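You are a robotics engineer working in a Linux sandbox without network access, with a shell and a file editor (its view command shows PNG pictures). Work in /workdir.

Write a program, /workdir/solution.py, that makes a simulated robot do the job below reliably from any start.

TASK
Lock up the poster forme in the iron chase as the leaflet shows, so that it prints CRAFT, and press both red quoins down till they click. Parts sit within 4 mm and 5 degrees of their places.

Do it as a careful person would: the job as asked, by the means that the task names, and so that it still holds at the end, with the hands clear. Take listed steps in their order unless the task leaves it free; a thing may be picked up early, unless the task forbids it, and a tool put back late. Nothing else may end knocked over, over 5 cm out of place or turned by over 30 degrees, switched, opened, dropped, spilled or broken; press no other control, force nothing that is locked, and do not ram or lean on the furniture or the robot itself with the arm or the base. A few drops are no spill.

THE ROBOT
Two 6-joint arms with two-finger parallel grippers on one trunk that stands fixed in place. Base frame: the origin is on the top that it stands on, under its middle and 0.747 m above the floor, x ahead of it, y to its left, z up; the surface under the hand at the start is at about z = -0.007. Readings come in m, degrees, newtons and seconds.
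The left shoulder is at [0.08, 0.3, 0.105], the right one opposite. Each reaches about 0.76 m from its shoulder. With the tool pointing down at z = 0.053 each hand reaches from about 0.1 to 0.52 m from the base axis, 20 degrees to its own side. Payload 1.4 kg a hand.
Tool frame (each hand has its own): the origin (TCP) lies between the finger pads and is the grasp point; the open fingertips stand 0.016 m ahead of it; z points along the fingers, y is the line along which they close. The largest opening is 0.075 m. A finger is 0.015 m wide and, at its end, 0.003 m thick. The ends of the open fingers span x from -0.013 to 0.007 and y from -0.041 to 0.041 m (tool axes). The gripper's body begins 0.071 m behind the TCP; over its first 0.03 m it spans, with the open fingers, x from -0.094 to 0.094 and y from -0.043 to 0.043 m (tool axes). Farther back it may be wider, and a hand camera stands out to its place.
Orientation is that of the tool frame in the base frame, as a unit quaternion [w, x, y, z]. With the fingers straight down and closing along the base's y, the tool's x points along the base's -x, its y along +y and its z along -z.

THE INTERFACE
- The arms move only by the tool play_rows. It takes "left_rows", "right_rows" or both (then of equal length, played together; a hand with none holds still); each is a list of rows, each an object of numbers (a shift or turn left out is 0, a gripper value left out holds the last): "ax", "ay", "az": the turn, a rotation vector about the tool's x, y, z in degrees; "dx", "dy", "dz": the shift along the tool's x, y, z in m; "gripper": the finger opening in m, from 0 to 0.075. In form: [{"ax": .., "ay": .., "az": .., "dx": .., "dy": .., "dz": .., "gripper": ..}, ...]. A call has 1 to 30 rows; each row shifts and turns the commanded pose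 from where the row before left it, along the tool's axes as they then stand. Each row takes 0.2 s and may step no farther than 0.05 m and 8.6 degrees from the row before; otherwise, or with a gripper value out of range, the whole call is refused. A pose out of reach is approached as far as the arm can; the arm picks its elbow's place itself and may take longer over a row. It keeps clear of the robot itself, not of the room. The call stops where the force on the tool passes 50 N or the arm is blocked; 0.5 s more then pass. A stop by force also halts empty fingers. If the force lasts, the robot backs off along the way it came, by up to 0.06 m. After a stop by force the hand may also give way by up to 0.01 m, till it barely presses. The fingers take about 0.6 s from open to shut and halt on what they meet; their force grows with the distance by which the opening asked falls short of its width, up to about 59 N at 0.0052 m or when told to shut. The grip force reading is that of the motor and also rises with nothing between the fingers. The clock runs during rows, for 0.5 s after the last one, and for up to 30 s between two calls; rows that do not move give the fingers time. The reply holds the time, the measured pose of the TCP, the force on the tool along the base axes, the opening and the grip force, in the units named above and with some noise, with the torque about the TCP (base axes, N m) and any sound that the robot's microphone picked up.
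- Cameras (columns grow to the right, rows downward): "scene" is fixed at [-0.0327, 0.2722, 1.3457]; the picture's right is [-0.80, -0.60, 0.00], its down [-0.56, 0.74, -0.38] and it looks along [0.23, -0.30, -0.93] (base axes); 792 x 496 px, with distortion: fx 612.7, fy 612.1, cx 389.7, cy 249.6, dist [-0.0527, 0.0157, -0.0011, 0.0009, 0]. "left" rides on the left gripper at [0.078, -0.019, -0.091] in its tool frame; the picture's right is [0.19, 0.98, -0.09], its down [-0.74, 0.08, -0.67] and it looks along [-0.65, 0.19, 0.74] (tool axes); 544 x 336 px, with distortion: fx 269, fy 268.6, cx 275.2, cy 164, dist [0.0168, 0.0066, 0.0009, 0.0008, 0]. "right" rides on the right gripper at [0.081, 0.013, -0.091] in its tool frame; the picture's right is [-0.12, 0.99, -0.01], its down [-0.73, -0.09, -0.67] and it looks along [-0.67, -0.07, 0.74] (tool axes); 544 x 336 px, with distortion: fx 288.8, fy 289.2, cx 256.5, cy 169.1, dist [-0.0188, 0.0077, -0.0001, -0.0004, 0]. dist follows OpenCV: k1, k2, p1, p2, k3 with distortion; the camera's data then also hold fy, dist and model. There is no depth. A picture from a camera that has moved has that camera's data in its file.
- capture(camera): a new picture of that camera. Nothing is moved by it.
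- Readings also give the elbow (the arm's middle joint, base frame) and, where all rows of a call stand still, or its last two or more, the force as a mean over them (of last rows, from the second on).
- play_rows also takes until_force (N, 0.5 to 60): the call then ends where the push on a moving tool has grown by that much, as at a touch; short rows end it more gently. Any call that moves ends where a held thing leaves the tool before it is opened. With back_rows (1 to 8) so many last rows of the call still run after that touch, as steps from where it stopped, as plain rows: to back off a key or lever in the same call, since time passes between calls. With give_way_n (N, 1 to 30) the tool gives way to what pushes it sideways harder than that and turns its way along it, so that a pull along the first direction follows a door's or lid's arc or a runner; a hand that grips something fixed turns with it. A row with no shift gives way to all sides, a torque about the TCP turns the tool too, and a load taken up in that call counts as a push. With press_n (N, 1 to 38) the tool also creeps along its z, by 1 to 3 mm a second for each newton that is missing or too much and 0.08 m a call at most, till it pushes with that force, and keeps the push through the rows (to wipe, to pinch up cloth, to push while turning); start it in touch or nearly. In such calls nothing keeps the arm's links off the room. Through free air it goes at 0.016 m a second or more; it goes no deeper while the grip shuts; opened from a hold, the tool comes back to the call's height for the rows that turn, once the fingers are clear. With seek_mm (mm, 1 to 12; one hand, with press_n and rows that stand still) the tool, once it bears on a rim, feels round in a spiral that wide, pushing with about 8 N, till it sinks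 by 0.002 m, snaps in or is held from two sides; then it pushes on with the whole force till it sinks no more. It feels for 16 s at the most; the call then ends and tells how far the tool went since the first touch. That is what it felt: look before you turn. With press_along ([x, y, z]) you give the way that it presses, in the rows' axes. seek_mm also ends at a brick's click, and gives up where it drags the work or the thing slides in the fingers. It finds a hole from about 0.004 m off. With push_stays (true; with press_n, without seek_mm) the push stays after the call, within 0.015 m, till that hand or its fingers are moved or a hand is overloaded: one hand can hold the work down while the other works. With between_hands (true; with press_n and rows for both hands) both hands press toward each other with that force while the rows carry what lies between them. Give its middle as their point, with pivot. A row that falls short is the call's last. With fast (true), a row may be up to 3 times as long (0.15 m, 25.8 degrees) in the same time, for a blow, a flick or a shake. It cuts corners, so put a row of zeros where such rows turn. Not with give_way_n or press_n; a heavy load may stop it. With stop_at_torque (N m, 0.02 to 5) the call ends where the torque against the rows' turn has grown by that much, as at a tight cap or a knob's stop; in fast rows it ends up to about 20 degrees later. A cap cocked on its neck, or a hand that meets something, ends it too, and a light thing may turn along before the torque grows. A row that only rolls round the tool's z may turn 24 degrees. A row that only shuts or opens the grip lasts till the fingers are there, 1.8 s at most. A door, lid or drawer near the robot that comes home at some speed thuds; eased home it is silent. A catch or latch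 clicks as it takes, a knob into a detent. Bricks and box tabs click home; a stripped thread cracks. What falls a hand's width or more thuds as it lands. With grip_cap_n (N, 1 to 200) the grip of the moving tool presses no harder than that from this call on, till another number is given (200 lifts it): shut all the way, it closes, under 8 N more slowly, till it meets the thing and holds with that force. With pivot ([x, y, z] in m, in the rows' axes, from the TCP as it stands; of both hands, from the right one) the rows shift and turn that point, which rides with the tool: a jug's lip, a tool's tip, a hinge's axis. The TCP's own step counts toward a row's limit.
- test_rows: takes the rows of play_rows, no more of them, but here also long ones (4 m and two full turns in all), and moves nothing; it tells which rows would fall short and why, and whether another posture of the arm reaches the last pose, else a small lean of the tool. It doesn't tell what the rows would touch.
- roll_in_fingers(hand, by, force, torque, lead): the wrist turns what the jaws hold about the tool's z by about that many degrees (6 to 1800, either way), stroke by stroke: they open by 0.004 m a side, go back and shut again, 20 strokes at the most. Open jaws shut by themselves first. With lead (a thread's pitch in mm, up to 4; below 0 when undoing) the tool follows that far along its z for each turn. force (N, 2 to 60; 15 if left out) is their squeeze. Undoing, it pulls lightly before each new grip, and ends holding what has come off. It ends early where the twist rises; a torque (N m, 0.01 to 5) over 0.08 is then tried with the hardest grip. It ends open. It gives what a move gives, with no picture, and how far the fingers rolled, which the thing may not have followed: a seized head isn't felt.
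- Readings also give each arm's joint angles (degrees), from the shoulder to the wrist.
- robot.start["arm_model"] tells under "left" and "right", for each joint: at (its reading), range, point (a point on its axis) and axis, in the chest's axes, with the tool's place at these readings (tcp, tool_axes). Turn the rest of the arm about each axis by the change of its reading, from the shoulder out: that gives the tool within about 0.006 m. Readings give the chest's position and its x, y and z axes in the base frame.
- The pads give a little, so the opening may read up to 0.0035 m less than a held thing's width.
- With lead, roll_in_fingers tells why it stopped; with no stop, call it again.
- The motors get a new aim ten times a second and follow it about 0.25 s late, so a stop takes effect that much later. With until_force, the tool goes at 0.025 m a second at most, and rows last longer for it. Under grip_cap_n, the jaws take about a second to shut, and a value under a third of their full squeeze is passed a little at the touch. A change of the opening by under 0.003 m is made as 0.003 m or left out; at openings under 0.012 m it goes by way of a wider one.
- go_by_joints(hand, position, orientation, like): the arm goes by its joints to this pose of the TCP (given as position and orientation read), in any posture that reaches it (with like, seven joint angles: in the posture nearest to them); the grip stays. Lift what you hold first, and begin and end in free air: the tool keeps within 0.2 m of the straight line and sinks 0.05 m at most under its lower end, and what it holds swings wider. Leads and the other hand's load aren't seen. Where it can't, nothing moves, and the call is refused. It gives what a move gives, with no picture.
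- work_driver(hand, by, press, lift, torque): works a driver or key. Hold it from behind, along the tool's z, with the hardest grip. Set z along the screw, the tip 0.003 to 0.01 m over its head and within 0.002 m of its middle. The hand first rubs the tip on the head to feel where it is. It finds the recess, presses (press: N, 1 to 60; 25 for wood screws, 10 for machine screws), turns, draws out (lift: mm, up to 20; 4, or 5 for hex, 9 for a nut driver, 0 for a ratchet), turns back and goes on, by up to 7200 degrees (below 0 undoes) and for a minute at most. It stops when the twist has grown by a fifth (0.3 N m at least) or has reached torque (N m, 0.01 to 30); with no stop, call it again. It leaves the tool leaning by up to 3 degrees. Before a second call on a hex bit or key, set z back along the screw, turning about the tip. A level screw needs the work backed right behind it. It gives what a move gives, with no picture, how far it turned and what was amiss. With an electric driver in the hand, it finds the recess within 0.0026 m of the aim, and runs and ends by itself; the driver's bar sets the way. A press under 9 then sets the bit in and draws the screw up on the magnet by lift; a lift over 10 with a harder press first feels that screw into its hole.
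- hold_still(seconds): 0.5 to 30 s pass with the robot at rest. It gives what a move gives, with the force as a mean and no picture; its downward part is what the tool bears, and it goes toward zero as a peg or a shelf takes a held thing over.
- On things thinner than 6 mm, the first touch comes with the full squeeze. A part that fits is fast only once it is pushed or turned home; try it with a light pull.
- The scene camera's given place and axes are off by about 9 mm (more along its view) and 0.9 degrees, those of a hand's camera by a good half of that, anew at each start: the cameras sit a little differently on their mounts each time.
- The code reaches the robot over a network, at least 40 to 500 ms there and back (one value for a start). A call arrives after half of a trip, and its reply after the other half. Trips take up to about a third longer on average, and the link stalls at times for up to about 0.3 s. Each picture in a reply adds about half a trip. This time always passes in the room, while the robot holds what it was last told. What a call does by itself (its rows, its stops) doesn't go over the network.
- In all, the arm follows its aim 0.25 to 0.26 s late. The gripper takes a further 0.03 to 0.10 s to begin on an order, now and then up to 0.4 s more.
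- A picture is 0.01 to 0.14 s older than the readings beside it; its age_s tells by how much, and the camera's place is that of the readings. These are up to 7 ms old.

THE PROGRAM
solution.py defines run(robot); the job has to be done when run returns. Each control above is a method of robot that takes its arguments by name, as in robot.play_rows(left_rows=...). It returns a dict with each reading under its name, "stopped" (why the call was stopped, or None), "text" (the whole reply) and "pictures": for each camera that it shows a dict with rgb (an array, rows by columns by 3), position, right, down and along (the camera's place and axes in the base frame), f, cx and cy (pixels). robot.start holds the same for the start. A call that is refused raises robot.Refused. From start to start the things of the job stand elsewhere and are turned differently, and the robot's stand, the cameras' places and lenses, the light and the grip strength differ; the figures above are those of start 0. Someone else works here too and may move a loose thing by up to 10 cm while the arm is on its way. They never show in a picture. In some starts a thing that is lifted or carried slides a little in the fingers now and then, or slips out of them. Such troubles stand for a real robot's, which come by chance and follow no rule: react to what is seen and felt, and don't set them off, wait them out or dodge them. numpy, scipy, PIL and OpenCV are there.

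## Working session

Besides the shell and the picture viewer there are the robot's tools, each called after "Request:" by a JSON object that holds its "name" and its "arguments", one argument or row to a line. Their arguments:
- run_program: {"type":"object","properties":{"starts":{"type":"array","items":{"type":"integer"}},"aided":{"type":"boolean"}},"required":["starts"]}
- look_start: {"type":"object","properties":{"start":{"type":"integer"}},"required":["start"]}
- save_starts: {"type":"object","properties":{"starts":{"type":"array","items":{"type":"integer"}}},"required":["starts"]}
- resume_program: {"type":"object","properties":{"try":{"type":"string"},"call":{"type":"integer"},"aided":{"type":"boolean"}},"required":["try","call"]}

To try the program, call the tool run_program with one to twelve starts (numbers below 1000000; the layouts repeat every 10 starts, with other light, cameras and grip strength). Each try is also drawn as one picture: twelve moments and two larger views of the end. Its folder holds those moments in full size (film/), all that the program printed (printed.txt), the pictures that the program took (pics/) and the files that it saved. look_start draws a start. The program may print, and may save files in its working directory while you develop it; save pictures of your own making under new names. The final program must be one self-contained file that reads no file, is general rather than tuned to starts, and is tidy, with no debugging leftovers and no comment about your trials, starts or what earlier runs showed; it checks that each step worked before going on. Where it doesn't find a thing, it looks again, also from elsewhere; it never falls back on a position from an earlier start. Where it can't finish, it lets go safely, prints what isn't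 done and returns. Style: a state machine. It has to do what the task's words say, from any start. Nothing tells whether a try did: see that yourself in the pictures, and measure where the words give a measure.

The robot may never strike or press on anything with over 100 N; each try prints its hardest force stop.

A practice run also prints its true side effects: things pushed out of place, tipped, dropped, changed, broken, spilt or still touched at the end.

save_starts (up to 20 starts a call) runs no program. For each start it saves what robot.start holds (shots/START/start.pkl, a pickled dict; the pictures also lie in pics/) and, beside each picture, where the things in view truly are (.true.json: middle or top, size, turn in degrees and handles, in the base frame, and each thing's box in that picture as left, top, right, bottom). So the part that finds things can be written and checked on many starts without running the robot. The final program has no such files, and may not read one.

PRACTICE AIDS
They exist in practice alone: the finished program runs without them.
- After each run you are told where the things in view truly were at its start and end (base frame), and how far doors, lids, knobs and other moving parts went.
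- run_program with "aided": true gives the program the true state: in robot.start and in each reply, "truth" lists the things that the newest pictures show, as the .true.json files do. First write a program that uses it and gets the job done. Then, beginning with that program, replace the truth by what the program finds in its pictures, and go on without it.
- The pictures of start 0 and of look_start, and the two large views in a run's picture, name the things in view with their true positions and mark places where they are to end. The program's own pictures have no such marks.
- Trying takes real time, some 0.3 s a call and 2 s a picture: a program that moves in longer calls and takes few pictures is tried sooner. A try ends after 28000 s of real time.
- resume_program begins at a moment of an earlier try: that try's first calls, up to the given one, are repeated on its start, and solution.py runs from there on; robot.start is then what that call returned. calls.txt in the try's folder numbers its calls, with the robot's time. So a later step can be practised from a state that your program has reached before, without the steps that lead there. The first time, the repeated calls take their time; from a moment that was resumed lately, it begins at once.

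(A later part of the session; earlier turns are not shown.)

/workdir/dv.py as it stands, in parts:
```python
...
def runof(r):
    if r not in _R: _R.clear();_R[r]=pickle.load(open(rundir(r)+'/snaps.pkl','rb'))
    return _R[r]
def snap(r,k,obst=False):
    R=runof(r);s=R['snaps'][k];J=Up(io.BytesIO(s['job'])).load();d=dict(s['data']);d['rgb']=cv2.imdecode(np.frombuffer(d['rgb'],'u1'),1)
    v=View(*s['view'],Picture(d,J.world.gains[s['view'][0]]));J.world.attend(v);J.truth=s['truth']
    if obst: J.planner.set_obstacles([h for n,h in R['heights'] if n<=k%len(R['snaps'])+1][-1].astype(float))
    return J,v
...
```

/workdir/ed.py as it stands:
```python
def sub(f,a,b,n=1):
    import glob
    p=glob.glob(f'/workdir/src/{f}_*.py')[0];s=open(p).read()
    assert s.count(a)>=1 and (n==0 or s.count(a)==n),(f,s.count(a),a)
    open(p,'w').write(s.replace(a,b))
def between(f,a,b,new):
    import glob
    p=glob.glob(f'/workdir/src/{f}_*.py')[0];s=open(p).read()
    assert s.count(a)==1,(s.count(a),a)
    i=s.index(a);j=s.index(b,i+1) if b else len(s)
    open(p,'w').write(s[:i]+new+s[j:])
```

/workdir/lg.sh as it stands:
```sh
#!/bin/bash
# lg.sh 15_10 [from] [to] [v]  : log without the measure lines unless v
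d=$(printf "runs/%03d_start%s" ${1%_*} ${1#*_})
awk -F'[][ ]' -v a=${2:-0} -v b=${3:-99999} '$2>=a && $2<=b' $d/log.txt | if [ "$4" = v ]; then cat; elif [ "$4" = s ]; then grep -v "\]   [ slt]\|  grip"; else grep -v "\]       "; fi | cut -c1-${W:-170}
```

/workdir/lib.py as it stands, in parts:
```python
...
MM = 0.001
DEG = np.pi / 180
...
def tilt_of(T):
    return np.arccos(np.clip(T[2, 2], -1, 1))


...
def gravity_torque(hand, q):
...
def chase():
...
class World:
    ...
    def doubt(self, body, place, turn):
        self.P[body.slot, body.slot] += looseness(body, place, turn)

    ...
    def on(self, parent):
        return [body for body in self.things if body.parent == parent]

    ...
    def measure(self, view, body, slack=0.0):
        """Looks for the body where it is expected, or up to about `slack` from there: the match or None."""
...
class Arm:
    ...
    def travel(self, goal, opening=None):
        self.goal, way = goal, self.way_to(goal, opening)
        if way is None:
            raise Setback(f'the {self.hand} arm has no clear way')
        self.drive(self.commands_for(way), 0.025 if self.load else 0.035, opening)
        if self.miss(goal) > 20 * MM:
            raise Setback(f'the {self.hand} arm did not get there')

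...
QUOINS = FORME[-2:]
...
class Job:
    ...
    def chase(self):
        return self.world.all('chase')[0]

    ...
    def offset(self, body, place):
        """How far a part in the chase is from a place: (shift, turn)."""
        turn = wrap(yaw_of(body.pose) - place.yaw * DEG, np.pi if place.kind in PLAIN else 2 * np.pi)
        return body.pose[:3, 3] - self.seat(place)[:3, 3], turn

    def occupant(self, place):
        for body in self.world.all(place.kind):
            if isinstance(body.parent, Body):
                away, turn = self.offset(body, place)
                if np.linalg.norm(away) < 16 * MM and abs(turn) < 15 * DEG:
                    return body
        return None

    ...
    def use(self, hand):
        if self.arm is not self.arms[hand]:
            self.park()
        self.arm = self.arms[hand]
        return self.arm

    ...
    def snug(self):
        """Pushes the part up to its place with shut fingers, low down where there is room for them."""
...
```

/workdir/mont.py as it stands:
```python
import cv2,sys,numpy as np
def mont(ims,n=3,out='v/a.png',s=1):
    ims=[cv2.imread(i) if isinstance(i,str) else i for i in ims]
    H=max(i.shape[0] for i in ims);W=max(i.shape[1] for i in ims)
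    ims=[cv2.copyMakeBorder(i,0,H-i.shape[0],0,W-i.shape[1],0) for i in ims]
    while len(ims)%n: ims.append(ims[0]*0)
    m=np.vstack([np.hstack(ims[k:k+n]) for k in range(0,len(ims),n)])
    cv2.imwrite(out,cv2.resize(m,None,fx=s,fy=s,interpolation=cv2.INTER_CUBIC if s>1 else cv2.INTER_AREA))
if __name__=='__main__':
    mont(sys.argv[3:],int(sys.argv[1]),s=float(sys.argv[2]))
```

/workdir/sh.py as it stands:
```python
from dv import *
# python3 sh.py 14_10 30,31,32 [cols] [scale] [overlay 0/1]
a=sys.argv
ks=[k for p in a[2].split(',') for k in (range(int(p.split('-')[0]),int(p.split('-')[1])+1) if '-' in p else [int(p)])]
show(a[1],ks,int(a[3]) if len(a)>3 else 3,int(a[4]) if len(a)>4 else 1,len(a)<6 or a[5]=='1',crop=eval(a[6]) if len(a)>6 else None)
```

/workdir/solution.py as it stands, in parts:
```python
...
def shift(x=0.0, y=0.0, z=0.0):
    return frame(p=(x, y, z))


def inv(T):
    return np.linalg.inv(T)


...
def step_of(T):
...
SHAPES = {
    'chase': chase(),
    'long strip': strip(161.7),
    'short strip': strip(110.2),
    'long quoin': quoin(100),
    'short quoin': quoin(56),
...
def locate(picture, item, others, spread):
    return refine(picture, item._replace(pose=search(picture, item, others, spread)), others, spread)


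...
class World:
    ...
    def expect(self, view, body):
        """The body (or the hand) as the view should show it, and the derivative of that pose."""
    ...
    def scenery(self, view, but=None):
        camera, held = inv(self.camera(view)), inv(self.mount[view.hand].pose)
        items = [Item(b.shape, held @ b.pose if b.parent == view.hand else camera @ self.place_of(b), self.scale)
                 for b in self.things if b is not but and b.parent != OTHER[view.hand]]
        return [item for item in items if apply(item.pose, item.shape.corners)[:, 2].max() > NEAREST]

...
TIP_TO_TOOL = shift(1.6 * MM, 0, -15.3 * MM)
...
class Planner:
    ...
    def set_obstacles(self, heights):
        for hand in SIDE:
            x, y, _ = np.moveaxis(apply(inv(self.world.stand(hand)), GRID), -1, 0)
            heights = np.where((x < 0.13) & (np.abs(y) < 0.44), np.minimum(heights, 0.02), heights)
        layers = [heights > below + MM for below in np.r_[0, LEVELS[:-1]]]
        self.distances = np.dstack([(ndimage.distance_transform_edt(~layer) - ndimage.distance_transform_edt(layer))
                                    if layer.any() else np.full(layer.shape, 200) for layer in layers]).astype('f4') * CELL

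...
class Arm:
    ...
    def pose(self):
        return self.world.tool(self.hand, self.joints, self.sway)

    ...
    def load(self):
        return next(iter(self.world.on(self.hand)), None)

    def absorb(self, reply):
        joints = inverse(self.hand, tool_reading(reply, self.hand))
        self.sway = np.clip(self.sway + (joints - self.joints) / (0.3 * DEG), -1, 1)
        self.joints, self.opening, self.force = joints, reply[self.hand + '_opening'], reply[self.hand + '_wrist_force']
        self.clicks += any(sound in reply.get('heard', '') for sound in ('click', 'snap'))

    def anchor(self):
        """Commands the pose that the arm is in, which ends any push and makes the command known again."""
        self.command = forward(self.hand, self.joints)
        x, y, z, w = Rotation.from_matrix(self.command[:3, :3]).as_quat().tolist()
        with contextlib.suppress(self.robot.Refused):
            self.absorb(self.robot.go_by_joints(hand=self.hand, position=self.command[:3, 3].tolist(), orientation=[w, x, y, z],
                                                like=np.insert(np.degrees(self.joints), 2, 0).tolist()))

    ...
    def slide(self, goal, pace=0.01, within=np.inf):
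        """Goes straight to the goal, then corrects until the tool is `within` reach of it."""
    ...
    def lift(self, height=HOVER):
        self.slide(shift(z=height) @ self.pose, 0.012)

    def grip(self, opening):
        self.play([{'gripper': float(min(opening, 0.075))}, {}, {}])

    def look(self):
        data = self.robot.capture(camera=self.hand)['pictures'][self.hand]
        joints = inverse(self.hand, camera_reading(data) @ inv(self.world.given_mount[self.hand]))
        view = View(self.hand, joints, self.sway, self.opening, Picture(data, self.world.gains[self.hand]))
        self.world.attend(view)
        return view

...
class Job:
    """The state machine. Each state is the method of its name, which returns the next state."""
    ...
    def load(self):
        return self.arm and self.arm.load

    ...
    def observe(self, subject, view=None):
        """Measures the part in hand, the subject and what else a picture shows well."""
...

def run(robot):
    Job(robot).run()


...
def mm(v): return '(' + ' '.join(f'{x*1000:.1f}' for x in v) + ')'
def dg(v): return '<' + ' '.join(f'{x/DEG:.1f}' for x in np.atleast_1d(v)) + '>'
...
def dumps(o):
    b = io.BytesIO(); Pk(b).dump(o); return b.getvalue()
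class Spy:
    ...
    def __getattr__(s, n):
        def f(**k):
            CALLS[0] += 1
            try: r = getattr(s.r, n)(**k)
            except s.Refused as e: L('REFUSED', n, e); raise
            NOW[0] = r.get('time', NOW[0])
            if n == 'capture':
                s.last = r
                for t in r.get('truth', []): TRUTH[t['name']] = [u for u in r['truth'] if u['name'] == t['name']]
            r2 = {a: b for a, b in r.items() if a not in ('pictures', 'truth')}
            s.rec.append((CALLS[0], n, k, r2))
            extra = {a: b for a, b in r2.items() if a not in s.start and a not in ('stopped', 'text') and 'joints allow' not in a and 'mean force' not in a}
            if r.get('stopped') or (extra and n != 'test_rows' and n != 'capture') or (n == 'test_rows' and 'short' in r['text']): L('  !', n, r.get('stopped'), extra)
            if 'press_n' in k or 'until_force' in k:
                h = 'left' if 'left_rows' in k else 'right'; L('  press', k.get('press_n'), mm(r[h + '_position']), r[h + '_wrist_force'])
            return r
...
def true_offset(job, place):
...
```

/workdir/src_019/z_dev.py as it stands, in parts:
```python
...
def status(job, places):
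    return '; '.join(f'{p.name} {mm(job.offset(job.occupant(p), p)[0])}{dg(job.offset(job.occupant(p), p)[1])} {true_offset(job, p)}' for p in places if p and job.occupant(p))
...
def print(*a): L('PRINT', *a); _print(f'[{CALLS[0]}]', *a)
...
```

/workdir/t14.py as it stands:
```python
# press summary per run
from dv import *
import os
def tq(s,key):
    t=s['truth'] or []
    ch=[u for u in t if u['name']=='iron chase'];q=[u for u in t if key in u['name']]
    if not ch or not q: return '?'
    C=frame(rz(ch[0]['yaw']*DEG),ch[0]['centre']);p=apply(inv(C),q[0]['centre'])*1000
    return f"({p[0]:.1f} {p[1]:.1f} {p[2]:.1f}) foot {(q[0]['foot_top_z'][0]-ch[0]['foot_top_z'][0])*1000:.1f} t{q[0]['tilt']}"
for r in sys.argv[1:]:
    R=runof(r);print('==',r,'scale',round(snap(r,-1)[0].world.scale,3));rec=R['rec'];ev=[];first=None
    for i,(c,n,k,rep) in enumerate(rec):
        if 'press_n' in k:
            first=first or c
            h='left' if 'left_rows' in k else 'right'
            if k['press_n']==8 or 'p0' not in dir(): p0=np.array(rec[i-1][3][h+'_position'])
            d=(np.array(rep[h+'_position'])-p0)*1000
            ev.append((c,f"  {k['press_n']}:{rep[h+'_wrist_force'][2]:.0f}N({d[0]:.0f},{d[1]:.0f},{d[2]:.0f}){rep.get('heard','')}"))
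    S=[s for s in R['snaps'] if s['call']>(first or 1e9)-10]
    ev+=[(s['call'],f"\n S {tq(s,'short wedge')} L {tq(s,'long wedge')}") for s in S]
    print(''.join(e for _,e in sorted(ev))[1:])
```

```bash
cd /workdir && export OMP_NUM_THREADS=1 OPENBLAS_NUM_THREADS=1; cat > t15.py <<'E'
from dv import *
for r in sys.argv[1:]:
    R=runof(r);rec=R['rec'];pc=[c for c,n,k,rep in rec if k.get('press_n')==8]
    out=f'{r} heard {[(c,n[:4],rep["heard"]) for c,n,k,rep in rec if rep.get("heard")]}'
    ks=sorted({max(i for i,s in enumerate(R['snaps']) if s['call']<c) for c in pc}|{len(R['snaps'])-1})
    for k in ks:
        J,v=snap(r,k);W=J.world;W.doubt(J.chase,2*MM,.01);W.measure(v,J.chase);out+=f'\n   #{k} '
        for p in QUOINS:
            b=J.occupant(p);W.P[b.slot,b.slot]+=np.diag([.05,.02,.02,.002,.002,.002])**2;m=W.measure(v,b)
            out+=f' {(J.offset(b,p)[0]*1000).round(1)} t{tilt_of(b.pose)/DEG:.0f} n{m.count if m else 0}'
    print(out)
E
python3 t15.py 19_15 19_16 19_17 19_18 20_30 20_31 20_32 20_33 20_34 20_39 20_41 20_43 20_19 20_14
```

```text
19_15 heard [(572, 'play', 'snap'), (587, 'play', 'snap')]
   #122  [0.  0.5 2.2] t2 n105 [-0.4 -0.   1.1] t0 n0
   #123  [-0.3  0.2 -0. ] t0 n0 [-0.8  0.6  1.7] t2 n176
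   #124  [0.9 0.  0.1] t4 n65 [-0.3 -1.4 -0. ] t3 n152
19_16 heard [(539, 'play', 'snap'), (551, 'play', 'snap')]
   #116  [-0.8 -0.1  4.2] t1 n113 [ 0.4 -0.3  1.1] t0 n0
   #117  [-0.   0.1  0. ] t0 n0 [-0.5 -0.1  0.8] t1 n149
   #118  [ 0.3  0.3 -0.7] t1 n69 [ 0.6 -2.4  1.9] t8 n74
19_17 heard [(519, 'play', 'snap'), (532, 'play', 'snap')]
   #117  [-0.4  0.8  0.1] t0 n90 [1.7 0.1 3.8] t1 n171
   #118  [0.2 0.2 0.3] t2 n23 [-0.4  0.7  1.4] t0 n124
   #119  [ 0.  -0.   0.1] t0 n63 [-0.6  0.8  1.9] t1 n72
19_18 heard [(567, 'play', 'snap'), (582, 'play', 'snap')]
   #120  [-0.3  0.9  0.2] t0 n119 [-0.1 -0.2  2.6] t1 n102
   #121  [-0.2  0.4  0. ] t0 n0 [0.3 0.8 4.8] t0 n149
   #122  [ 0.6  0.3 -0.4] t1 n72 [-0.1  0.6  0. ] t1 n77
20_30 heard [(626, 'play', 'snap'), (635, 'play', 'snap')]
   #120  [-0.4  0.2  3.7] t0 n110 [0.3 0.8 1.1] t0 n0
   #121  [-0.2  0.5 -0. ] t0 n0 [0.6 1.2 2.8] t1 n124
   #123  [0.3 0.2 0.2] t2 n90 [0.1 0.3 1.2] t0 n62
20_31 heard []
   #118  [-0.6 -2.8  4.8] t2 n101 [1.7 1.2 1.1] t0 n0
   #119  [-0.1 -2.5  0.3] t1 n113 [0.9 1.1 1.2] t1 n65
   #120  [-0.  -2.2 -1. ] t0 n95 [1.5 1.2 1.3] t0 n0
   #121  [-0.5 -3.   6.1] t1 n93 [1.5 1.1 1.3] t0 n0
20_32 heard [(542, 'play', 'snap'), (552, 'play', 'snap')]
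   #118  [ 1.2 -0.   3.7] t3 n101 [ 0.9 -0.5  4.8] t1 n168
   #119  [0.5 0.5 0. ] t0 n0 [0.  1.7 3.1] t5 n138
   #120  [0.7 0.2 0.4] t4 n65 [ 0.9 -1.6  2.9] t7 n91
20_33 heard [(598, 'play', 'snap'), (608, 'play', 'snap')]
   #116  [ 0.1 -1.8  1.3] t1 n128 [1.1 2.5 0.8] t7 n51
   #117  [-0.5 -1.9  1.1] t0 n0 [-0.1 -0.2  1.3] t1 n167
   #118  [-0.6 -0.2  0.5] t0 n30 [0.2 1.3 1.3] t3 n103
   #119  [ 0.4  0.1 -0.6] t0 n65 [ 0.2 -0.5  1. ] t2 n61
20_34 heard [(534, 'play', 'snap'), (550, 'play', 'snap')]
   #116  [-0.1  1.1  0.6] t1 n103 [-0.7  0.4  1.2] t1 n44
   #117  [-0.1  0.6 -0. ] t0 n0 [-0.9  0.6  3.1] t1 n112
   #118  [ 0.4  0.2 -1.1] t0 n60 [-0.4 -0.8  1.8] t3 n66
20_39 heard [(587, 'play', 'snap'), (600, 'play', 'snap')]
   #128  [-0.7  0.   1.7] t1 n104 [-0.3 -0.   1.1] t0 n0
   #129  [-0.2  0.2 -0. ] t0 n0 [4.7 1.  5.5] t1 n98
   #130  [ 1.1 -0.2 -0.8] t1 n72 [-0.5 -0.5  1.3] t4 n55
20_41 heard [(531, 'play', 'snap'), (542, 'play', 'snap')]
   #120  [-1.7 -2.2  3.9] t1 n104 [-0.3  0.3  1. ] t0 n0
   #121  [-1.  -2.1  0. ] t0 n0 [-2.7  0.2 10.6] t1 n124
   #125  [ 2.2 -0.6  4.4] t7 n38 [ 0.1 -0.5  0.7] t1 n129
20_43 heard [(484, 'play', 'snap'), (497, 'play', 'snap')]
   #114  [-0.2  0.8  0.5] t0 n101 [-0.5 -2.1  3.6] t5 n166
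   #115  [-0.   0.3  0. ] t0 n0 [-2.8  0.6  1.8] t1 n146
   #116  [-0.1 -0.1  1.3] t1 n68 [0.4 0.7 1.2] t2 n98
20_19 heard [(499, 'play', 'snap'), (512, 'play', 'snap')]
   #116  [-0.4  0.3  1.7] t1 n95 [ 0.4 -0.6  3. ] t1 n163
   #117  [0.1 0.2 0. ] t0 n0 [ 0.1 -0.9  5.3] t4 n121
   #118  [-0.6 -0.1  1. ] t0 n83 [0.2 0.9 1.1] t3 n38
20_14 heard [(547, 'play', 'snap'), (564, 'play', 'snap')]
   #116  [ 0.1 -0.1  2.7] t0 n110 [-0.9  1.2  0.9] t2 n58
   #117  [ 0.1 -0.1 -0. ] t0 n0 [-1.9  0.5  4.5] t3 n135
   #118  [0.6 0.2 0.1] t2 n52 [ 0.  -0.3  3.4] t6 n67
```

View /workdir/runs/020_start31/film.png

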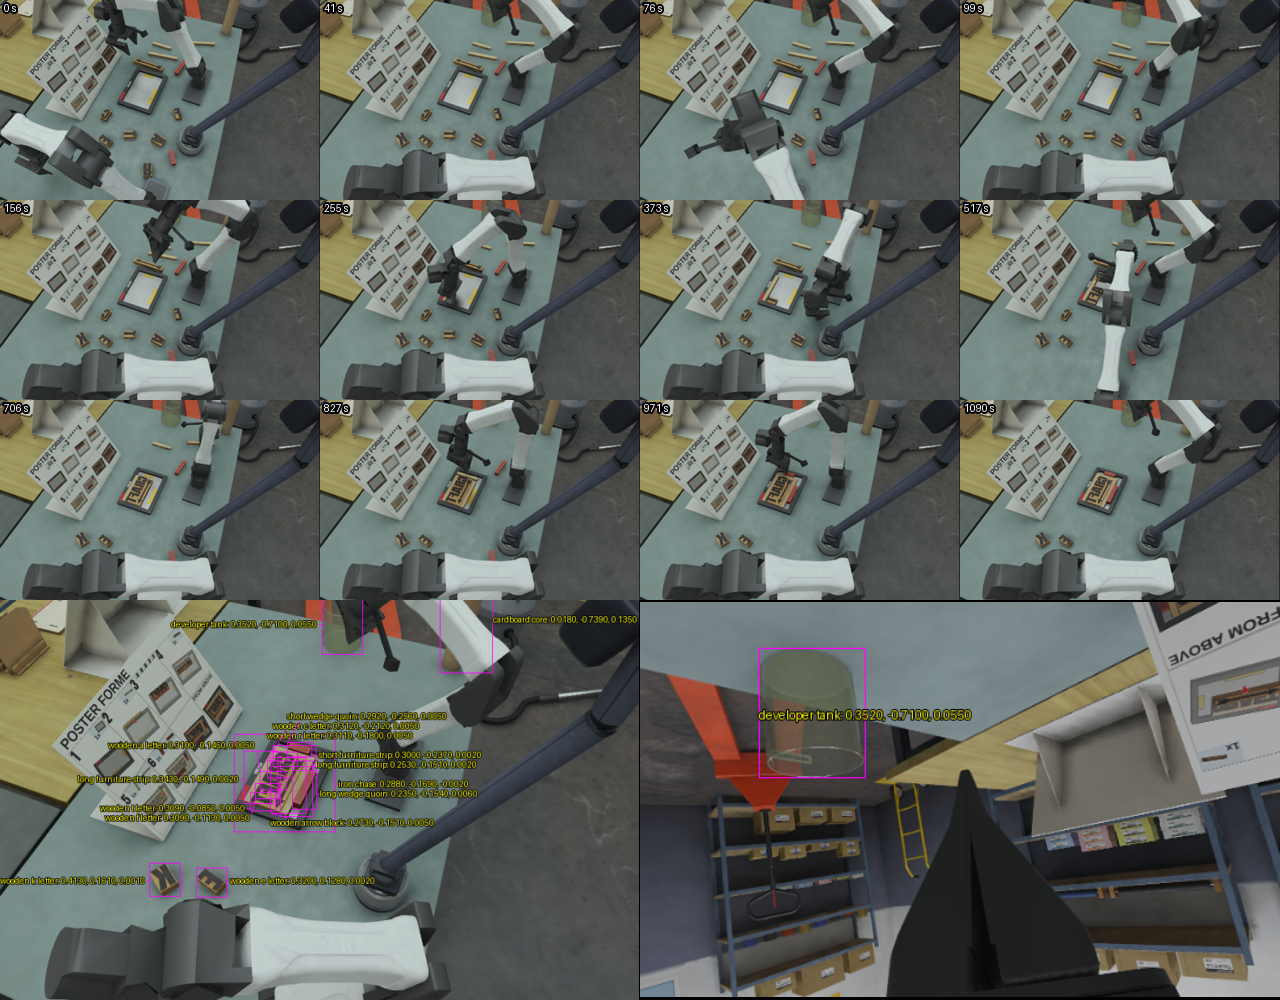

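```bash
cd /workdir && export OMP_NUM_THREADS=1 OPENBLAS_NUM_THREADS=1; cat build.sh; cat > mkres.sh <<'E'
#!/bin/bash
# mkres.sh RUN_START snap_index body.py : dev solution that goes on from a saved Job; body.py defines go(job)
./build.sh
d=$(printf "/workdir/runs/%03d_start%s" ${1%_*} ${1#*_})
python3 - "$d" $2 $3 <<'P'
import pickle,sys,base64,zlib
R=pickle.load(open(sys.argv[1]+'/snaps.pkl','rb'));k=int(sys.argv[2]);s=R['snaps'][k]
blob=base64.b64encode(zlib.compress(pickle.dumps((s['job'],[h for n,h in R['heights'] if n<=k+1][-1],s['call'])))).decode()
open('solution.py','a').write(f'''
BLOB = "{blob}"
class Up(pickle.Unpickler):
    def persistent_load(s, p):
        return SPY[0] if p == 'robot' else None if p == 'big' else SHAPES[p[1:]] if p[0] == 'S' and p[1:] in SHAPES else globals()[p]
SPY = []
def make_job(spy):
    import base64, zlib
    SPY.append(spy); j, h, CALLS[0] = pickle.loads(zlib.decompress(base64.b64decode(BLOB)))
    job = Up(io.BytesIO(j)).load(); job.planner.set_obstacles(h.astype(float)); return job
'''+open(sys.argv[3]).read())
print('resume at call',s['call'])
P
E
chmod +x mkres.sh; python3 - <<'E'
from ed import *
sub('z','''def run(robot):
    spy = Spy(robot); job = Job(spy); JOB.append(job)
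    try: job.run()''','''def make_job(spy): return Job(spy)
def go(job): job.run()
def run(robot):
    spy = Spy(robot); job = make_job(spy); JOB.append(job)
    try: go(job)''')
sub('z',"and a not in ('stopped', 'text')","and a not in ('stopped', 'text', 'stops so far')")
E
cat > x1.py <<'E'
def where(job, tag):
    arm, W = job.arm, job.world
    v = arm.look(); it = W.expect(v, job.chase)[0]
    m = locate(v.picture, it, W.scenery(v, job.chase), np.diag([.02,.02,.02,.005,.005,.005])**2)
    mi = inv(W.mount[arm.hand].pose)
    a, b = inv(it.pose) @ mi @ inv(TIP_TO_TOOL), inv(m.pose) @ mi @ inv(TIP_TO_TOOL)
    print(tag, 'model tip', mm(a[:3, 3]), 'seen', mm(b[:3, 3]), dg(step_of(inv(a) @ b)[:3]), f'{m.support:.2f}', arm.force, arm.clicks, true_offset(job, job.place))
def go(job):
    arm = job.arm; job.observe(job.chase)
    goal = shift(z=-25*MM) @ arm.goal
    arm.grip(0.009)
    arm.slide(goal, 0.005, 1*MM); where(job, 'above')
    for f in (4, 8, 16):
        arm.absorb(job.robot.play_rows(**{arm.hand+'_rows': [{}]*8}, press_n=f, press_along=(-arm.pose[2, :3]).tolist(), push_stays=True)); where(job, f'press {f}')
    arm.anchor(); arm.lift(0.02); arm.slide(goal, 0.005, 1*MM); where(job, 'above')
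    for d in (4, 8, 14, 20):
        arm.slide(shift(z=-d*MM) @ goal, 0.002); where(job, f'down {d}')
    arm.lift()
E
./mkres.sh 20_31 118 x1.py; head -c 600 runs/020_start31/calls.txt; grep -n "capture" runs/020_start31/calls.txt | tail -4
```

```text
#!/bin/bash
# ./build.sh -> lib.py + solution.py with dev wrapper;  ./build.sh final -> clean solution.py
cd /workdir; cat src/[a-h]_*.py > lib.py
if [ "$1" = final ]; then cp lib.py solution.py; else cat lib.py src/z_dev.py > solution.py; fi
resume at call 546
1 0.8 s go_by_joints
2 1.7 s go_by_joints
3 8.4 s play_rows
4 9.4 s play_rows
5 10.7 s play_rows
6 10.9 s capture
7 12.4 s play_rows
8 12.6 s capture
9 14.2 s play_rows
10 14.3 s capture
11 15.9 s play_rows
12 16.1 s capture
13 21.3 s play_rows
14 28.0 s play_rows
15 29.0 s play_rows
16 30.3 s play_rows
17 30.4 s capture
18 32.0 s play_rows
19 32.2 s capture
20 33.8 s play_rows
21 33.9 s capture
22 35.5 s play_rows
23 35.6 s capture
24 41.0 s play_rows
25 47.6 s play_rows
26 47.8 s capture
27 50.1 s play_rows
28 50.3 s capture
29 52.9 s play_rows
30 53.0 s capture
31 55.4 s play_rows
32 55.6 s546:546 943.0 s capture
565:565 976.9 s capture
585:585 1014.4 s capture
606:606 1051.6 s capture
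```

Request:
{"name": "resume_program", "arguments": {
  "try": "runs/020_start31",
  "call": 546,
  "aided": true
}}

```text
start 31: the program ran to its end; ended at 994 s after 33 calls; force stops 0; side effects: none; picture: runs/021_start31/film.png
truly, at the start (base frame, m): iron chase middle [0.287, -0.169, -0.002], turned -89.0 degrees; wooden t letter middle [0.243, 0.064, 0.001], turned 113.0 degrees; wooden f letter middle [0.094, -0.105, 0.001], turned -145.0 degrees; wooden a letter middle [0.126, 0.041, 0.001], turned 82.0 degrees; wooden r letter middle [0.116, 0.17, 0.001], turned 23.0 degrees; wooden c letter middle [0.379, 0.021, 0.001], turned 177.0 degrees; wooden arrow block middle [0.327, -0.317, 0.001], turned 179.0 degrees; long furniture strip middle [0.127, -0.58, -0.002], turned 19.0 degrees; long furniture strip middle [0.285, -0.407, -0.002], turned 7.0 degrees; short furniture strip middle [0.318, -0.476, -0.002], turned 0.0 degrees; long wedge quoin middle [0.169, -0.364, 0.001], turned 82.0 degrees; short wedge quoin middle [0.046, 0.089, 0.001], turned 31.0 degrees; wooden k letter middle [0.413, 0.161, 0.001], turned -120.0 degrees; wooden e letter middle [0.32, 0.128, 0.002], turned -102.0 degrees; poster forme leaflet middle [0.576, -0.119, 0.123], turned -86.0 degrees; developer tank middle [0.352, -0.71, 0.055], turned -4.0 degrees
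truly, at the end (base frame, m): iron chase middle [0.288, -0.169, -0.002], turned -89.0 degrees; wooden t letter middle [0.309, -0.086, 0.005], turned -89.0 degrees; wooden f letter middle [0.31, -0.113, 0.005], turned -89.0 degrees; wooden a letter middle [0.31, -0.145, 0.005], turned -89.0 degrees; wooden r letter middle [0.311, -0.18, 0.005], turned -89.0 degrees; wooden c letter middle [0.312, -0.212, 0.005], turned -89.0 degrees; wooden arrow block middle [0.273, -0.151, 0.005], turned -89.0 degrees; long furniture strip middle [0.253, -0.151, 0.002], turned -89.0 degrees; long furniture strip middle [0.343, -0.149, 0.002], turned 91.0 degrees; short furniture strip middle [0.3, -0.237, 0.002], turned 1.0 degrees; long wedge quoin middle [0.235, -0.154, 0.006], turned -89.0 degrees; short wedge quoin middle [0.297, -0.255, 0.005], turned -89.0 degrees; poster forme leaflet middle [0.576, -0.119, 0.123], turned -86.0 degrees; wooden e letter middle [0.32, 0.128, 0.002], turned -102.0 degrees; wooden k letter middle [0.413, 0.161, 0.001], turned -120.0 degrees
[553] above model tip (84.4 7.2 30.5) seen (85.1 7.3 29.0) <-0.1 -0.7 -0.1> 0.89 [-1.3, -1.0, -0.5] 0 true (-0.1 -1.5) 1 z6 t0
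[555] press 4 model tip (83.7 12.6 26.5) seen (86.5 14.1 20.8) <-1.1 -3.8 -1.5> 0.81 [0.3, -0.3, 5.4] 0 true (-0.1 -1.5) 1 z5 t0
[557] press 8 model tip (83.5 12.6 26.1) seen (86.9 18.6 20.7) <-2.0 -1.2 -2.5> 0.71 [-0.4, 0.6, 9.2] 0 true (-0.1 -1.5) 1 z5 t0
[559] press 16 model tip (83.4 12.6 25.0) seen (87.2 19.9 18.0) <-0.7 -2.9 -1.1> 0.70 [0.2, 0.0, 17.2] 0 true (-0.1 -1.5) 1 z5 t1
[568] above model tip (84.0 5.1 29.2) seen (85.0 5.3 28.4) <-0.2 -0.5 -0.1> 0.88 [-1.2, -0.8, -0.3] 0 true (-0.2 -2.5) 0 z4 t0
[570] down 4 model tip (84.7 3.7 26.1) seen (85.1 3.9 25.4) <-0.2 -0.5 -0.1> 0.89 [-0.2, 0.0, 1.0] 0 true (-0.2 -2.5) 0 z4 t0
[572] down 8 model tip (85.1 2.9 24.7) seen (87.2 10.4 19.7) <-1.9 0.0 -2.6> 0.64 [-1.6, -0.6, 3.6] 0 true (-0.2 -2.5) 0 z4 t0
[575] down 14 model tip (84.7 2.8 25.3) seen (87.8 4.5 18.1) <-1.1 -4.1 -1.5> 0.76 [0.7, 0.7, 2.3] 0 true (-0.2 -2.5) 0 z4 t0
[578] down 20 model tip (84.8 2.7 25.3) seen (87.8 11.4 17.5) <-0.7 -1.0 -1.0> 0.62 [1.4, 0.1, 3.5] 0 true (-0.2 -2.5) 0 z4 t0
calls 579 looks 10 t 994 cpu 3 scale 0.962 clicked 0
```

```bash
cd /workdir && export OMP_NUM_THREADS=1 OPENBLAS_NUM_THREADS=1; python3 sh.py 21_31 1,2,4,6,7,9 3 1 1; cat > t16.py <<'E'
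from dv import *
r=sys.argv[1]
for k in range(len(runof(r)['snaps'])):
    J,v=snap(r,k);W=J.world;it=W.expect(v,J.chase)[0];mi=inv(W.mount[v.hand].pose)
    # let the wrist joints and others give
    sl=W.error_slot[v.hand];d=slice(sl.stop-6,sl.stop);e0=W.errors[v.hand][-1].copy()
    W.P[d,d]+=np.diag(np.radians([.5,.7,1,2,1,.5])**2)
    ms=[W.measure(v,b) for _ in range(2) for b in W.on(J.chase)+[J.chase]]
    a,b=inv(it.pose)@mi@inv(TIP_TO_TOOL),inv(W.expect(v,J.chase)[0].pose)@mi@inv(TIP_TO_TOOL)
    print(k,(a[:3,3]*1000).round(1),(b[:3,3]*1000).round(1),np.degrees(W.errors[v.hand][-1]-e0).round(2),[round(float(m.support),2) for m in ms[len(ms)//2:] if m],J.arm.force,np.degrees(v.joints).round(1))
print(np.degrees(W.errors[v.hand]).round(2),gravity_torque(v.hand,v.joints))
E
python3 t16.py 21_31
```

```text
0 [87.1  8.  54.9] [86.1  6.9 54.8] [ 0.3  -0.27  0.28 -0.05  0.15  0.44] [0.88, 0.91, 0.92, 0.83, 0.99, 0.88, 0.79, 0.91, 0.9] [0.4, 1.0, -0.4] [  9.    1.3 117.2  57.9  89.2   8.4]
1 [84.4  7.2 30.5] [84.7  7.3 30. ] [-0.09  0.03  0.08 -0.15 -0.01 -0.03] [0.94, 0.92, 0.85, 0.99, 0.9, 0.84, 0.93, 1.0, 0.89] [-1.3, -1.0, -0.5] [  9.3   3.3 121.   52.3  89.1   8.5]
2 [83.7 12.6 26.5] [84.  12.7 26.6] [-0.09 -0.04  0.01  0.01 -0.04 -0.03] [0.94, 0.92, 0.85, 1.0, 0.9, 0.87, 0.93, 0.92] [0.3, -0.3, 5.4] [  9.3   3.5 121.6  50.2  89.1   8.5]
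3 [83.5 12.6 26.1] [84.  12.7 26.6] [-0.12 -0.06 -0.04  0.09 -0.04 -0.08] [0.95, 0.92, 0.85, 0.99, 0.89, 0.83, 0.92, 0.92] [-0.4, 0.6, 9.2] [  9.4   3.5 121.6  50.1  89.1   8.5]
4 [83.4 12.6 25. ] [84.  12.7 26.5] [-0.13 -0.2  -0.18  0.32  0.   -0.07] [0.95, 0.91, 0.86, 1.0, 0.91, 0.86, 0.92, 0.92] [0.2, 0.0, 17.2] [  9.4   3.6 121.8  49.8  89.1   8.5]
5 [84.   5.1 29.2] [84.7  6.1 29. ] [-0.19  0.18 -0.15 -0.13 -0.11 -0.66] [0.93, 0.9, 0.92, 0.92, 0.91, 0.89] [-1.2, -0.8, -0.3] [  9.6   3.1 121.6  52.   89.    8.6]
6 [84.7  3.7 26.1] [84.9  4.8 25.7] [-0.21  0.46 -0.35  0.   -0.27 -0.74] [0.96, 0.9, 0.89, 0.78, 0.92, 0.88] [-0.2, 0.0, 1.0] [  9.5   3.  122.4  51.3  89.1   8.6]
7 [85.1  2.9 24.7] [85.   3.7 24.9] [-0.11  0.4  -0.43  0.17 -0.21 -0.68] [0.96, 0.87, 0.92, 0.85, 0.95, 0.88] [-1.6, -0.6, 3.6] [  9.3   3.1 122.7  51.   89.    8.5]
8 [84.7  2.8 25.3] [85.   3.7 24.9] [-0.2   0.44 -0.33  0.02 -0.22 -0.75] [0.96, 0.89, 0.92, 0.84, 0.95, 0.87] [0.7, 0.7, 2.3] [  9.5   3.  122.7  51.2  89.    8.6]
9 [84.8  2.7 25.3] [85.   3.6 24.9] [-0.18  0.48 -0.37  0.06 -0.22 -0.77] [0.94, 0.88, 0.88, 0.85, 0.94, 0.87] [1.4, 0.1, 3.5] [  9.4   3.  122.7  51.2  89.    8.6]
[[-0.53 -0.88  0.51  3.28  0.55 -0.62]
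 [ 0.    0.05  0.09  0.5   0.35 -0.05]
 [ 0.   -0.    0.   -0.01  0.1  -0.07]
 [-0.19 -0.04 -0.03 -0.04 -0.04 -0.03]
 [-0.17  0.48 -0.36  0.06 -0.18 -0.77]] [ 0.     5.445  5.003  0.158  0.019 -0.002]
```

View /workdir/v/a.png

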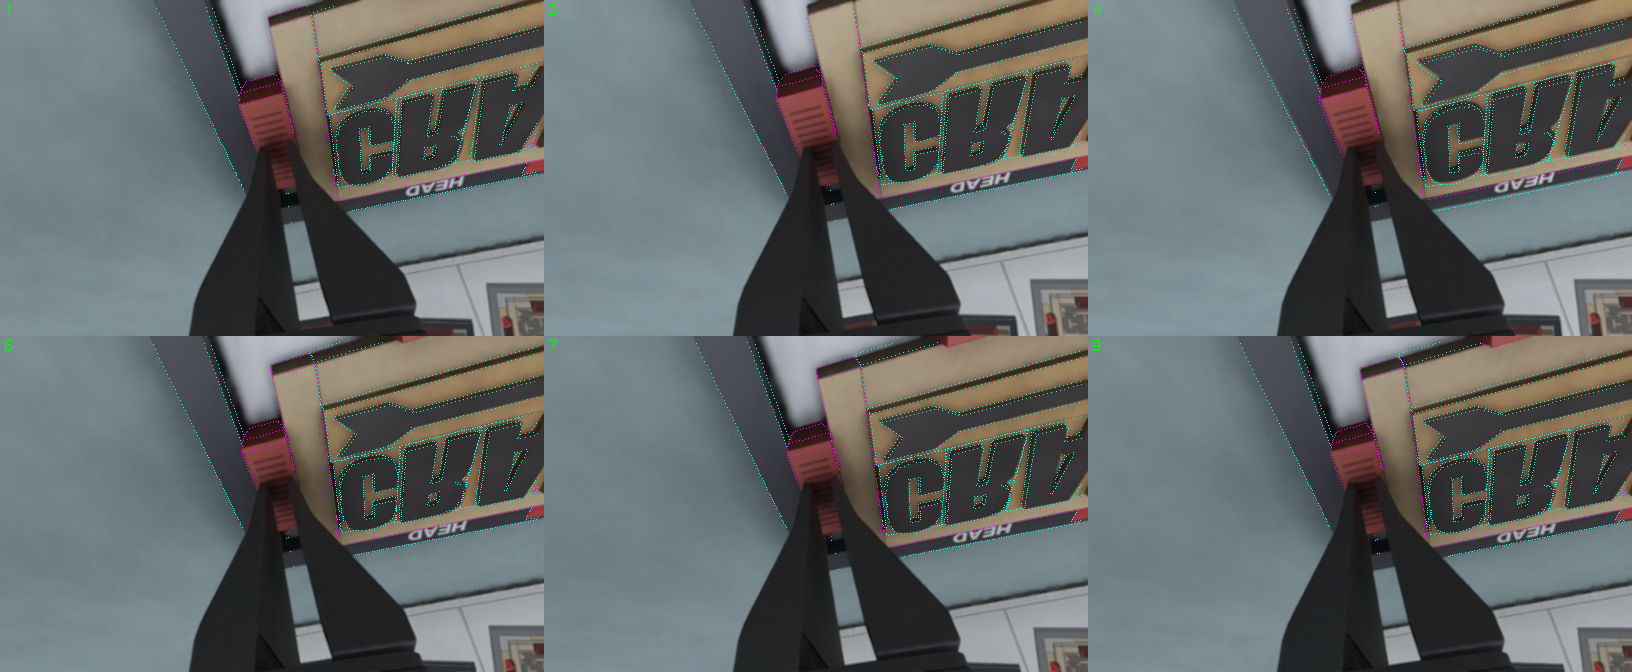

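```bash
cd /workdir && export OMP_NUM_THREADS=1 OPENBLAS_NUM_THREADS=1
cat > x1.py <<'E'
def where(job, tag):
    arm = job.arm; arm.look()
    print(tag, 'tip', mm((inv(job.chase.pose) @ arm.pose @ inv(TIP_TO_TOOL))[:3, 3]), arm.force, arm.clicks, status(job, [job.place]))
def go(job):
    arm = job.arm; job.observe(job.chase); goal = shift(z=-25*MM) @ arm.goal
    where(job, 'start'); job.snug(); where(job, 'snugged')
    arm = job.use(arm.hand); arm.travel(shift(z=25*MM) @ goal, 0.009); job.observe(job.chase)
    arm.slide(goal, 0.005, 1*MM); arm.slide(shift(z=-7*MM) @ goal, 0.003); where(job, 'touch')
    for f in (8, 16, 26, 38):
        arm.absorb(job.robot.play_rows(**{arm.hand+'_rows': [{}]*8}, press_n=f, press_along=(-arm.pose[2, :3]).tolist(), push_stays=True)); where(job, f'press {f}')
        if arm.clicks: break
    arm.anchor(); where(job, 'anchored'); arm.lift(); where(job, 'up')
E
./mkres.sh 20_31 119 x1.py
```

```text
resume at call 565
```

Request:
{"name": "resume_program", "arguments": {
  "try": "runs/020_start31",
  "call": 565,
  "aided": true
}}

```text
start 31: the program ran to its end; ended at 1024 s after 33 calls; force stops 0; side effects: none; picture: runs/022_start31/film.png
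truly, at the start (base frame, m): iron chase middle [0.287, -0.169, -0.002], turned -89.0 degrees; wooden t letter middle [0.243, 0.064, 0.001], turned 113.0 degrees; wooden f letter middle [0.094, -0.105, 0.001], turned -145.0 degrees; wooden a letter middle [0.126, 0.041, 0.001], turned 82.0 degrees; wooden r letter middle [0.116, 0.17, 0.001], turned 23.0 degrees; wooden c letter middle [0.379, 0.021, 0.001], turned 177.0 degrees; wooden arrow block middle [0.327, -0.317, 0.001], turned 179.0 degrees; long furniture strip middle [0.127, -0.58, -0.002], turned 19.0 degrees; long furniture strip middle [0.285, -0.407, -0.002], turned 7.0 degrees; short furniture strip middle [0.318, -0.476, -0.002], turned 0.0 degrees; long wedge quoin middle [0.169, -0.364, 0.001], turned 82.0 degrees; short wedge quoin middle [0.046, 0.089, 0.001], turned 31.0 degrees; wooden k letter middle [0.413, 0.161, 0.001], turned -120.0 degrees; wooden e letter middle [0.32, 0.128, 0.002], turned -102.0 degrees; poster forme leaflet middle [0.576, -0.119, 0.123], turned -86.0 degrees; developer tank middle [0.352, -0.71, 0.055], turned -4.0 degrees
truly, at the end (base frame, m): iron chase middle [0.288, -0.169, -0.002], turned -89.0 degrees; wooden t letter middle [0.309, -0.086, 0.005], turned -89.0 degrees; wooden f letter middle [0.31, -0.113, 0.005], turned -89.0 degrees; wooden a letter middle [0.31, -0.145, 0.005], turned -89.0 degrees; wooden r letter middle [0.311, -0.18, 0.005], turned -89.0 degrees; wooden c letter middle [0.312, -0.212, 0.005], turned -89.0 degrees; wooden arrow block middle [0.274, -0.151, 0.005], turned -89.0 degrees; long furniture strip middle [0.253, -0.151, 0.002], turned -89.0 degrees; long furniture strip middle [0.343, -0.149, 0.002], turned 91.0 degrees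; short furniture strip middle [0.3, -0.237, 0.002], turned 1.0 degrees; long wedge quoin middle [0.235, -0.154, 0.006], turned -89.0 degrees; short wedge quoin middle [0.301, -0.255, 0.005], turned -89.0 degrees; poster forme leaflet middle [0.576, -0.119, 0.123], turned -86.0 degrees; wooden e letter middle [0.32, 0.128, 0.002], turned -102.0 degrees; wooden k letter middle [0.413, 0.161, 0.001], turned -120.0 degrees
[567] start tip (84.6 5.1 55.9) [-0.1, -0.2, 0.9] 0 side quoin (-0.5 -2.2 0.9)<0.0> true (-0.2 -1.5) 0 z4 t0
[580] snugged tip (84.4 -24.5 63.3) [-0.2, 0.2, 0.1] 0 side quoin (-0.4 -0.8 0.4)<-0.6> true (-0.1 0.5) 0 z4 t0
[588] touch tip (85.2 7.1 25.1) [0.6, 0.9, 3.3] 0 side quoin (-0.2 -0.6 0.2)<-0.5> true (-0.1 0.5) 0 z4 t0
[590] press 8 tip (85.2 7.2 24.8) [0.2, 0.6, 9.6] 0 side quoin (-0.2 -0.6 0.2)<-0.5> true (-0.1 0.5) 0 z4 t0
[592] press 16 tip (85.4 6.9 24.2) [-0.8, 0.0, 16.9] 0 side quoin (-0.2 -0.6 0.2)<-0.5> true (-0.1 0.5) 0 z4 t0
[594] press 26 tip (85.3 6.7 22.4) [-0.3, 1.7, 24.6] 1 side quoin (-0.2 -0.6 0.2)<-0.5> true (-0.1 0.5) 0 z4 t0
[596] anchored tip (85.2 7.5 25.1) [1.7, 0.0, 3.6] 1 side quoin (-0.2 -0.6 0.2)<-0.5> true (-0.1 1.5) 0 z4 t0
[598] up tip (85.5 4.5 70.8) [-0.5, 0.2, -0.6] 1 side quoin (-0.2 -0.6 0.2)<-0.5> true (-0.1 1.5) 0 z4 t0
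calls 598 looks 12 t 1024 cpu 3 scale 0.962 clicked 0
```

```bash
cd /workdir && export OMP_NUM_THREADS=1 OPENBLAS_NUM_THREADS=1; W=200 ./lg.sh 20_41 376 440 v | grep -v "^.\{12,18\}\(T\|F\|A\|R\|C\|arrow\|chase\|long quoin\|short quoin\) " | cut -c1-170 | head -70; python3 -c "
from dv import *
R=runof('20_41')
for i,s in enumerate(R['snaps']):
    if 375<s['call']<420: print(i,[(t['centre'],t['yaw'],t['tilt']) for t in s['truth'] if 'long furn' in t['name']])"
```

```text
[376 656s]   grip (0.0 15.5)
[377 658s]   slide n=1 miss 3.1/inf (0.2 2.9 -1.1) z (67.9) F [0.4, 0.1, -0.3]
[379 661s]   ! play_rows stopped in row 8 (right hand): the held thing left the tool; the commanded pose is now the measured one {'stopped in row 8 (right hand)': 'the he
[380 662s] SEARCH foot strip cpu 79
[384 671s]   travel right (167.6 -494.0 161.2) err (-0.9 1.8 -0.5)
[385 671s]   look #92 right (166.5 -492.4 160.8) <-26.3 -28.7 132.0 64.6 124.4 -103.7>
[385 671s]       short strip  sup 1.00 n 110 mis 0.06 res 0.23 d (-0.6 -0.3 -0.5) <0.0 0.1 -0.1>
[385 671s]   => scale 0.9615 [('chase', '(276.4 -168.7)'), ('short quoin', '(38.4 90.4)'), ('short strip', '(303.3 -474.2)'), ('E', '(313.5 128.5)'), ('long quoin', '(156
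[387 671s] PICK foot strip cpu 83
[387 671s]   grasp right w 16.3 cost 1.5 tilt 8 at (170.5 -535.7 1.1) 
[389 679s]   travel right (168.2 -532.5 67.9) err (0.0 -1.1 1.2)
[390 679s]   look #93 right (167.9 -533.5 68.9) <-51.9 -9.8 130.2 45.9 96.8 -86.9>
[390 679s]       long strip  sup 0.92 n 128 mis 0.01 res 0.27 d (0.9 -0.6 -1.5) <-1.3 0.4 0.2>
[390 679s]       short strip  sup 0.99 n 107 mis 0.03 res 0.12 d (0.5 0.0 0.5) <-0.0 -0.1 0.0>
[391 681s]   slide n=1 miss 1.7/3.0 (-0.4 1.0 -1.2) z (41.5) F [0.3, -0.7, 0.0]
[392 681s]   look #94 right (168.7 -530.9 40.2) <-50.7 -8.1 136.1 37.8 97.3 -86.1>
[392 681s]       long strip  sup 0.73 n 200 mis 0.02 res 0.24 d (4.4 -0.9 -2.6) <0.4 1.0 0.1>
[392 681s]       short strip  sup 0.97 n 80 mis 0.03 res 0.15 d (0.6 -0.4 0.5) <-0.1 -0.1 0.0>
[394 685s]   slide n=2 miss 2.3/1.5 (-1.5 0.7 1.3) z (19.8) F [1.3, 2.3, 4.9]
[395 686s]   grip (0.0 14.7)
[396 689s]   slide n=1 miss 1.7/inf (-0.5 1.5 -0.4) z (65.1) F [0.2, 1.1, -0.8]
[399 699s]   travel right (230.8 -155.7 72.9) err (-0.7 -1.4 -0.5)
[400 699s]   look #95 right (229.9 -156.9 72.3) <23.5 -19.2 135.5 56.6 81.4 113.1>
[400 699s]       long strip held sup 0.98 n 86 mis 0.04 res 0.14 d (1.3 -0.6 0.2) <-0.3 -0.9 0.2>
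[400 699s]       long strip in sup 1.00 n 71 mis 0.04 res 0.23 d (-0.3 -0.0 -0.0) <-0.0 0.0 0.2>
[402 704s]   slide n=2 miss 1.5/2.0 (-0.2 -0.8 -1.2) z (55.0) F [0.7, -0.7, -0.3]
[403 704s]   look #96 right (229.8 -156.6 53.8) <22.9 -18.1 139.6 51.2 80.6 112.7>
[403 704s]       long strip held sup 1.00 n 83 mis 0.04 res 0.16 d (0.1 -0.0 -0.2) <-0.2 -0.4 -0.0>
[403 704s]       long strip in sup 1.00 n 75 mis 0.04 res 0.22 d (-0.1 -0.0 0.0) <-0.0 0.0 0.1>
[405 708s]   slide n=2 miss 0.6/1.0 (-0.5 -0.0 -0.2) z (53.2) F [-1.0, 0.0, 0.0]
[406 710s]   slide n=1 miss 1.6/2.0 (-0.1 1.0 1.1) z (29.9) F [-0.5, -0.4, 0.8]
[407 710s]   look #97 right (229.4 -155.0 31.0) <22.7 -16.5 144.3 44.0 79.8 112.7>
[407 710s]       long strip held sup 1.00 n 86 mis 0.04 res 0.17 d (-0.3 -0.0 -0.0) <-0.1 -0.0 -0.0>
[407 710s]       long strip in sup 1.00 n 59 mis 0.10 res 0.25 d (0.0 -0.0 0.0) <-0.0 -0.0 0.0>
[415 724s]   slide n=8 miss 4.2/1.0 (1.5 2.8 2.5) z (28.4) F [-0.2, 0.1, 0.4]
[416 726s]   grip (20.3 20.5)
[417 728s]   slide n=1 miss 1.4/inf (-1.2 0.4 -0.2) z (75.7) F [0.4, 0.1, -0.1]
[418 728s]   look #98 right (230.9 -149.4 75.4) <23.0 -19.4 135.7 55.3 79.0 113.0>
[418 728s]       long strip in sup 1.00 n 76 mis 0.06 res 0.22 d (-0.0 -0.0 -0.0) <-0.0 0.0 0.1>
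[418 728s]       long strip in sup 0.85 n 116 mis 0.00 res 0.26 d (-5.3 -1.4 -0.1) <-0.0 0.0 0.0>
[418 728s]   => foot strip (-8.5 -7.3 -0.1)<0.0> true (-9.4 -8.1) 0 z4 t90
[418 728s] SNUG foot strip cpu 87
[422 738s]   travel right (215.0 -143.5 56.6) err (0.8 1.5 -0.1)
[423 738s]   look #99 right (215.7 -142.2 56.1) <61.2 0.3 123.9 54.1 102.0 -28.6>
[423 738s]       long strip in sup 0.89 n 82 mis 0.03 res 0.30 d (0.0 -0.0 -0.0) <-0.0 -0.0 -0.0>
[423 738s]       long strip in sup 0.85 n 128 mis 0.23 res 0.19 d (0.0 2.3 -0.0) <-0.0 0.0 -2.2>
[424 740s]   slide n=1 miss 1.2/1.5 (0.2 0.9 0.7) z (46.6) F [-0.2, 1.2, 1.0]
[425 742s]   slide n=1 miss 0.5/1.5 (0.2 0.2 0.3) z (26.6) F [-0.2, 0.2, 0.3]
[426 745s]   slide n=1 miss 0.8/1.5 (-0.4 0.4 0.5) z (26.6) F [-2.0, -0.1, 1.2]
[427 747s]   slide n=1 miss 1.2/inf (0.5 0.5 1.0) z (29.1) F [0.4, -0.2, -1.2]
[428 749s]   slide n=1 miss 0.8/inf (-0.0 -0.1 -0.8) z (75.1) F [0.2, 0.5, -0.7]
[429 749s]   look #100 right (225.2 -140.9 74.3) <59.6 0.1 119.6 58.2 102.3 -30.1>
[429 749s]       long strip in sup 0.99 n 81 mis 0.04 res 0.30 d (0.4 -0.2 0.0) <-0.0 -0.0 -0.1>
[429 749s]       long strip in NONE sight 0.35
[433 759s]   travel right (301.5 -196.1 161.4) err (-1.3 -0.0 -0.6)
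[434 759s]   look #101 right (299.8 -195.7 160.9) <-8.2 -15.0 123.7 63.6 53.2 98.7>
[434 759s]       long strip in sup 0.91 n 113 mis 0.03 res 0.30 d (-0.1 0.1 -0.0) <-0.0 0.0 0.1>
[434 759s]       long strip in sup 0.95 n 112 mis 0.00 res 0.29 d (-5.3 -3.4 0.0) <0.0 0.0 3.7>
[434 759s]   => foot strip (-13.9 -0.8 -0.1)<1.5> true (-8.2 -0.1) 0 z4 t90
[436 759s] PICK side strip cpu 89
[436 759s]   grasp right w 16.3 cost 0.0 tilt 0 at (303.3 -474.2 -0.1) 
[438 766s]   travel right (301.8 -474.2 66.5) err (1.8 0.0 -0.1)
[439 766s]   look #102 right (303.2 -474.1 66.0) <-32.2 16.2 101.2 59.0 89.4 -30.9>
[439 766s]       short strip  sup 1.00 n 142 mis 0.00 res 0.20 d (1.1 -0.7 0.1) <-0.1 -0.1 0.1>
[440 768s]   slide n=1 miss 1.1/3.0 (0.0 -0.1 1.1) z (41.5) F [0.5, -0.8, 0.2]
92 [([0.183, -0.537, -0.002], 36.0, 90), ([0.343, -0.15, 0.002], 91.0, 0)]
93 [([0.183, -0.537, -0.002], 36.0, 90), ([0.343, -0.15, 0.002], 91.0, 0)]
94 [([0.183, -0.537, -0.002], 36.0, 90), ([0.343, -0.15, 0.002], 91.0, 0)]
95 [([0.242, -0.15, 0.053], -88.0, 90), ([0.343, -0.15, 0.002], 91.0, 0)]
96 [([0.241, -0.15, 0.034], -89.0, 90), ([0.343, -0.15, 0.002], 91.0, 0)]
97 [([0.242, -0.147, 0.013], -88.0, 90), ([0.343, -0.15, 0.002], 91.0, 0)]
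98 [([0.245, -0.142, 0.008], -89.0, 90), ([0.343, -0.15, 0.002], 91.0, 0)]
```

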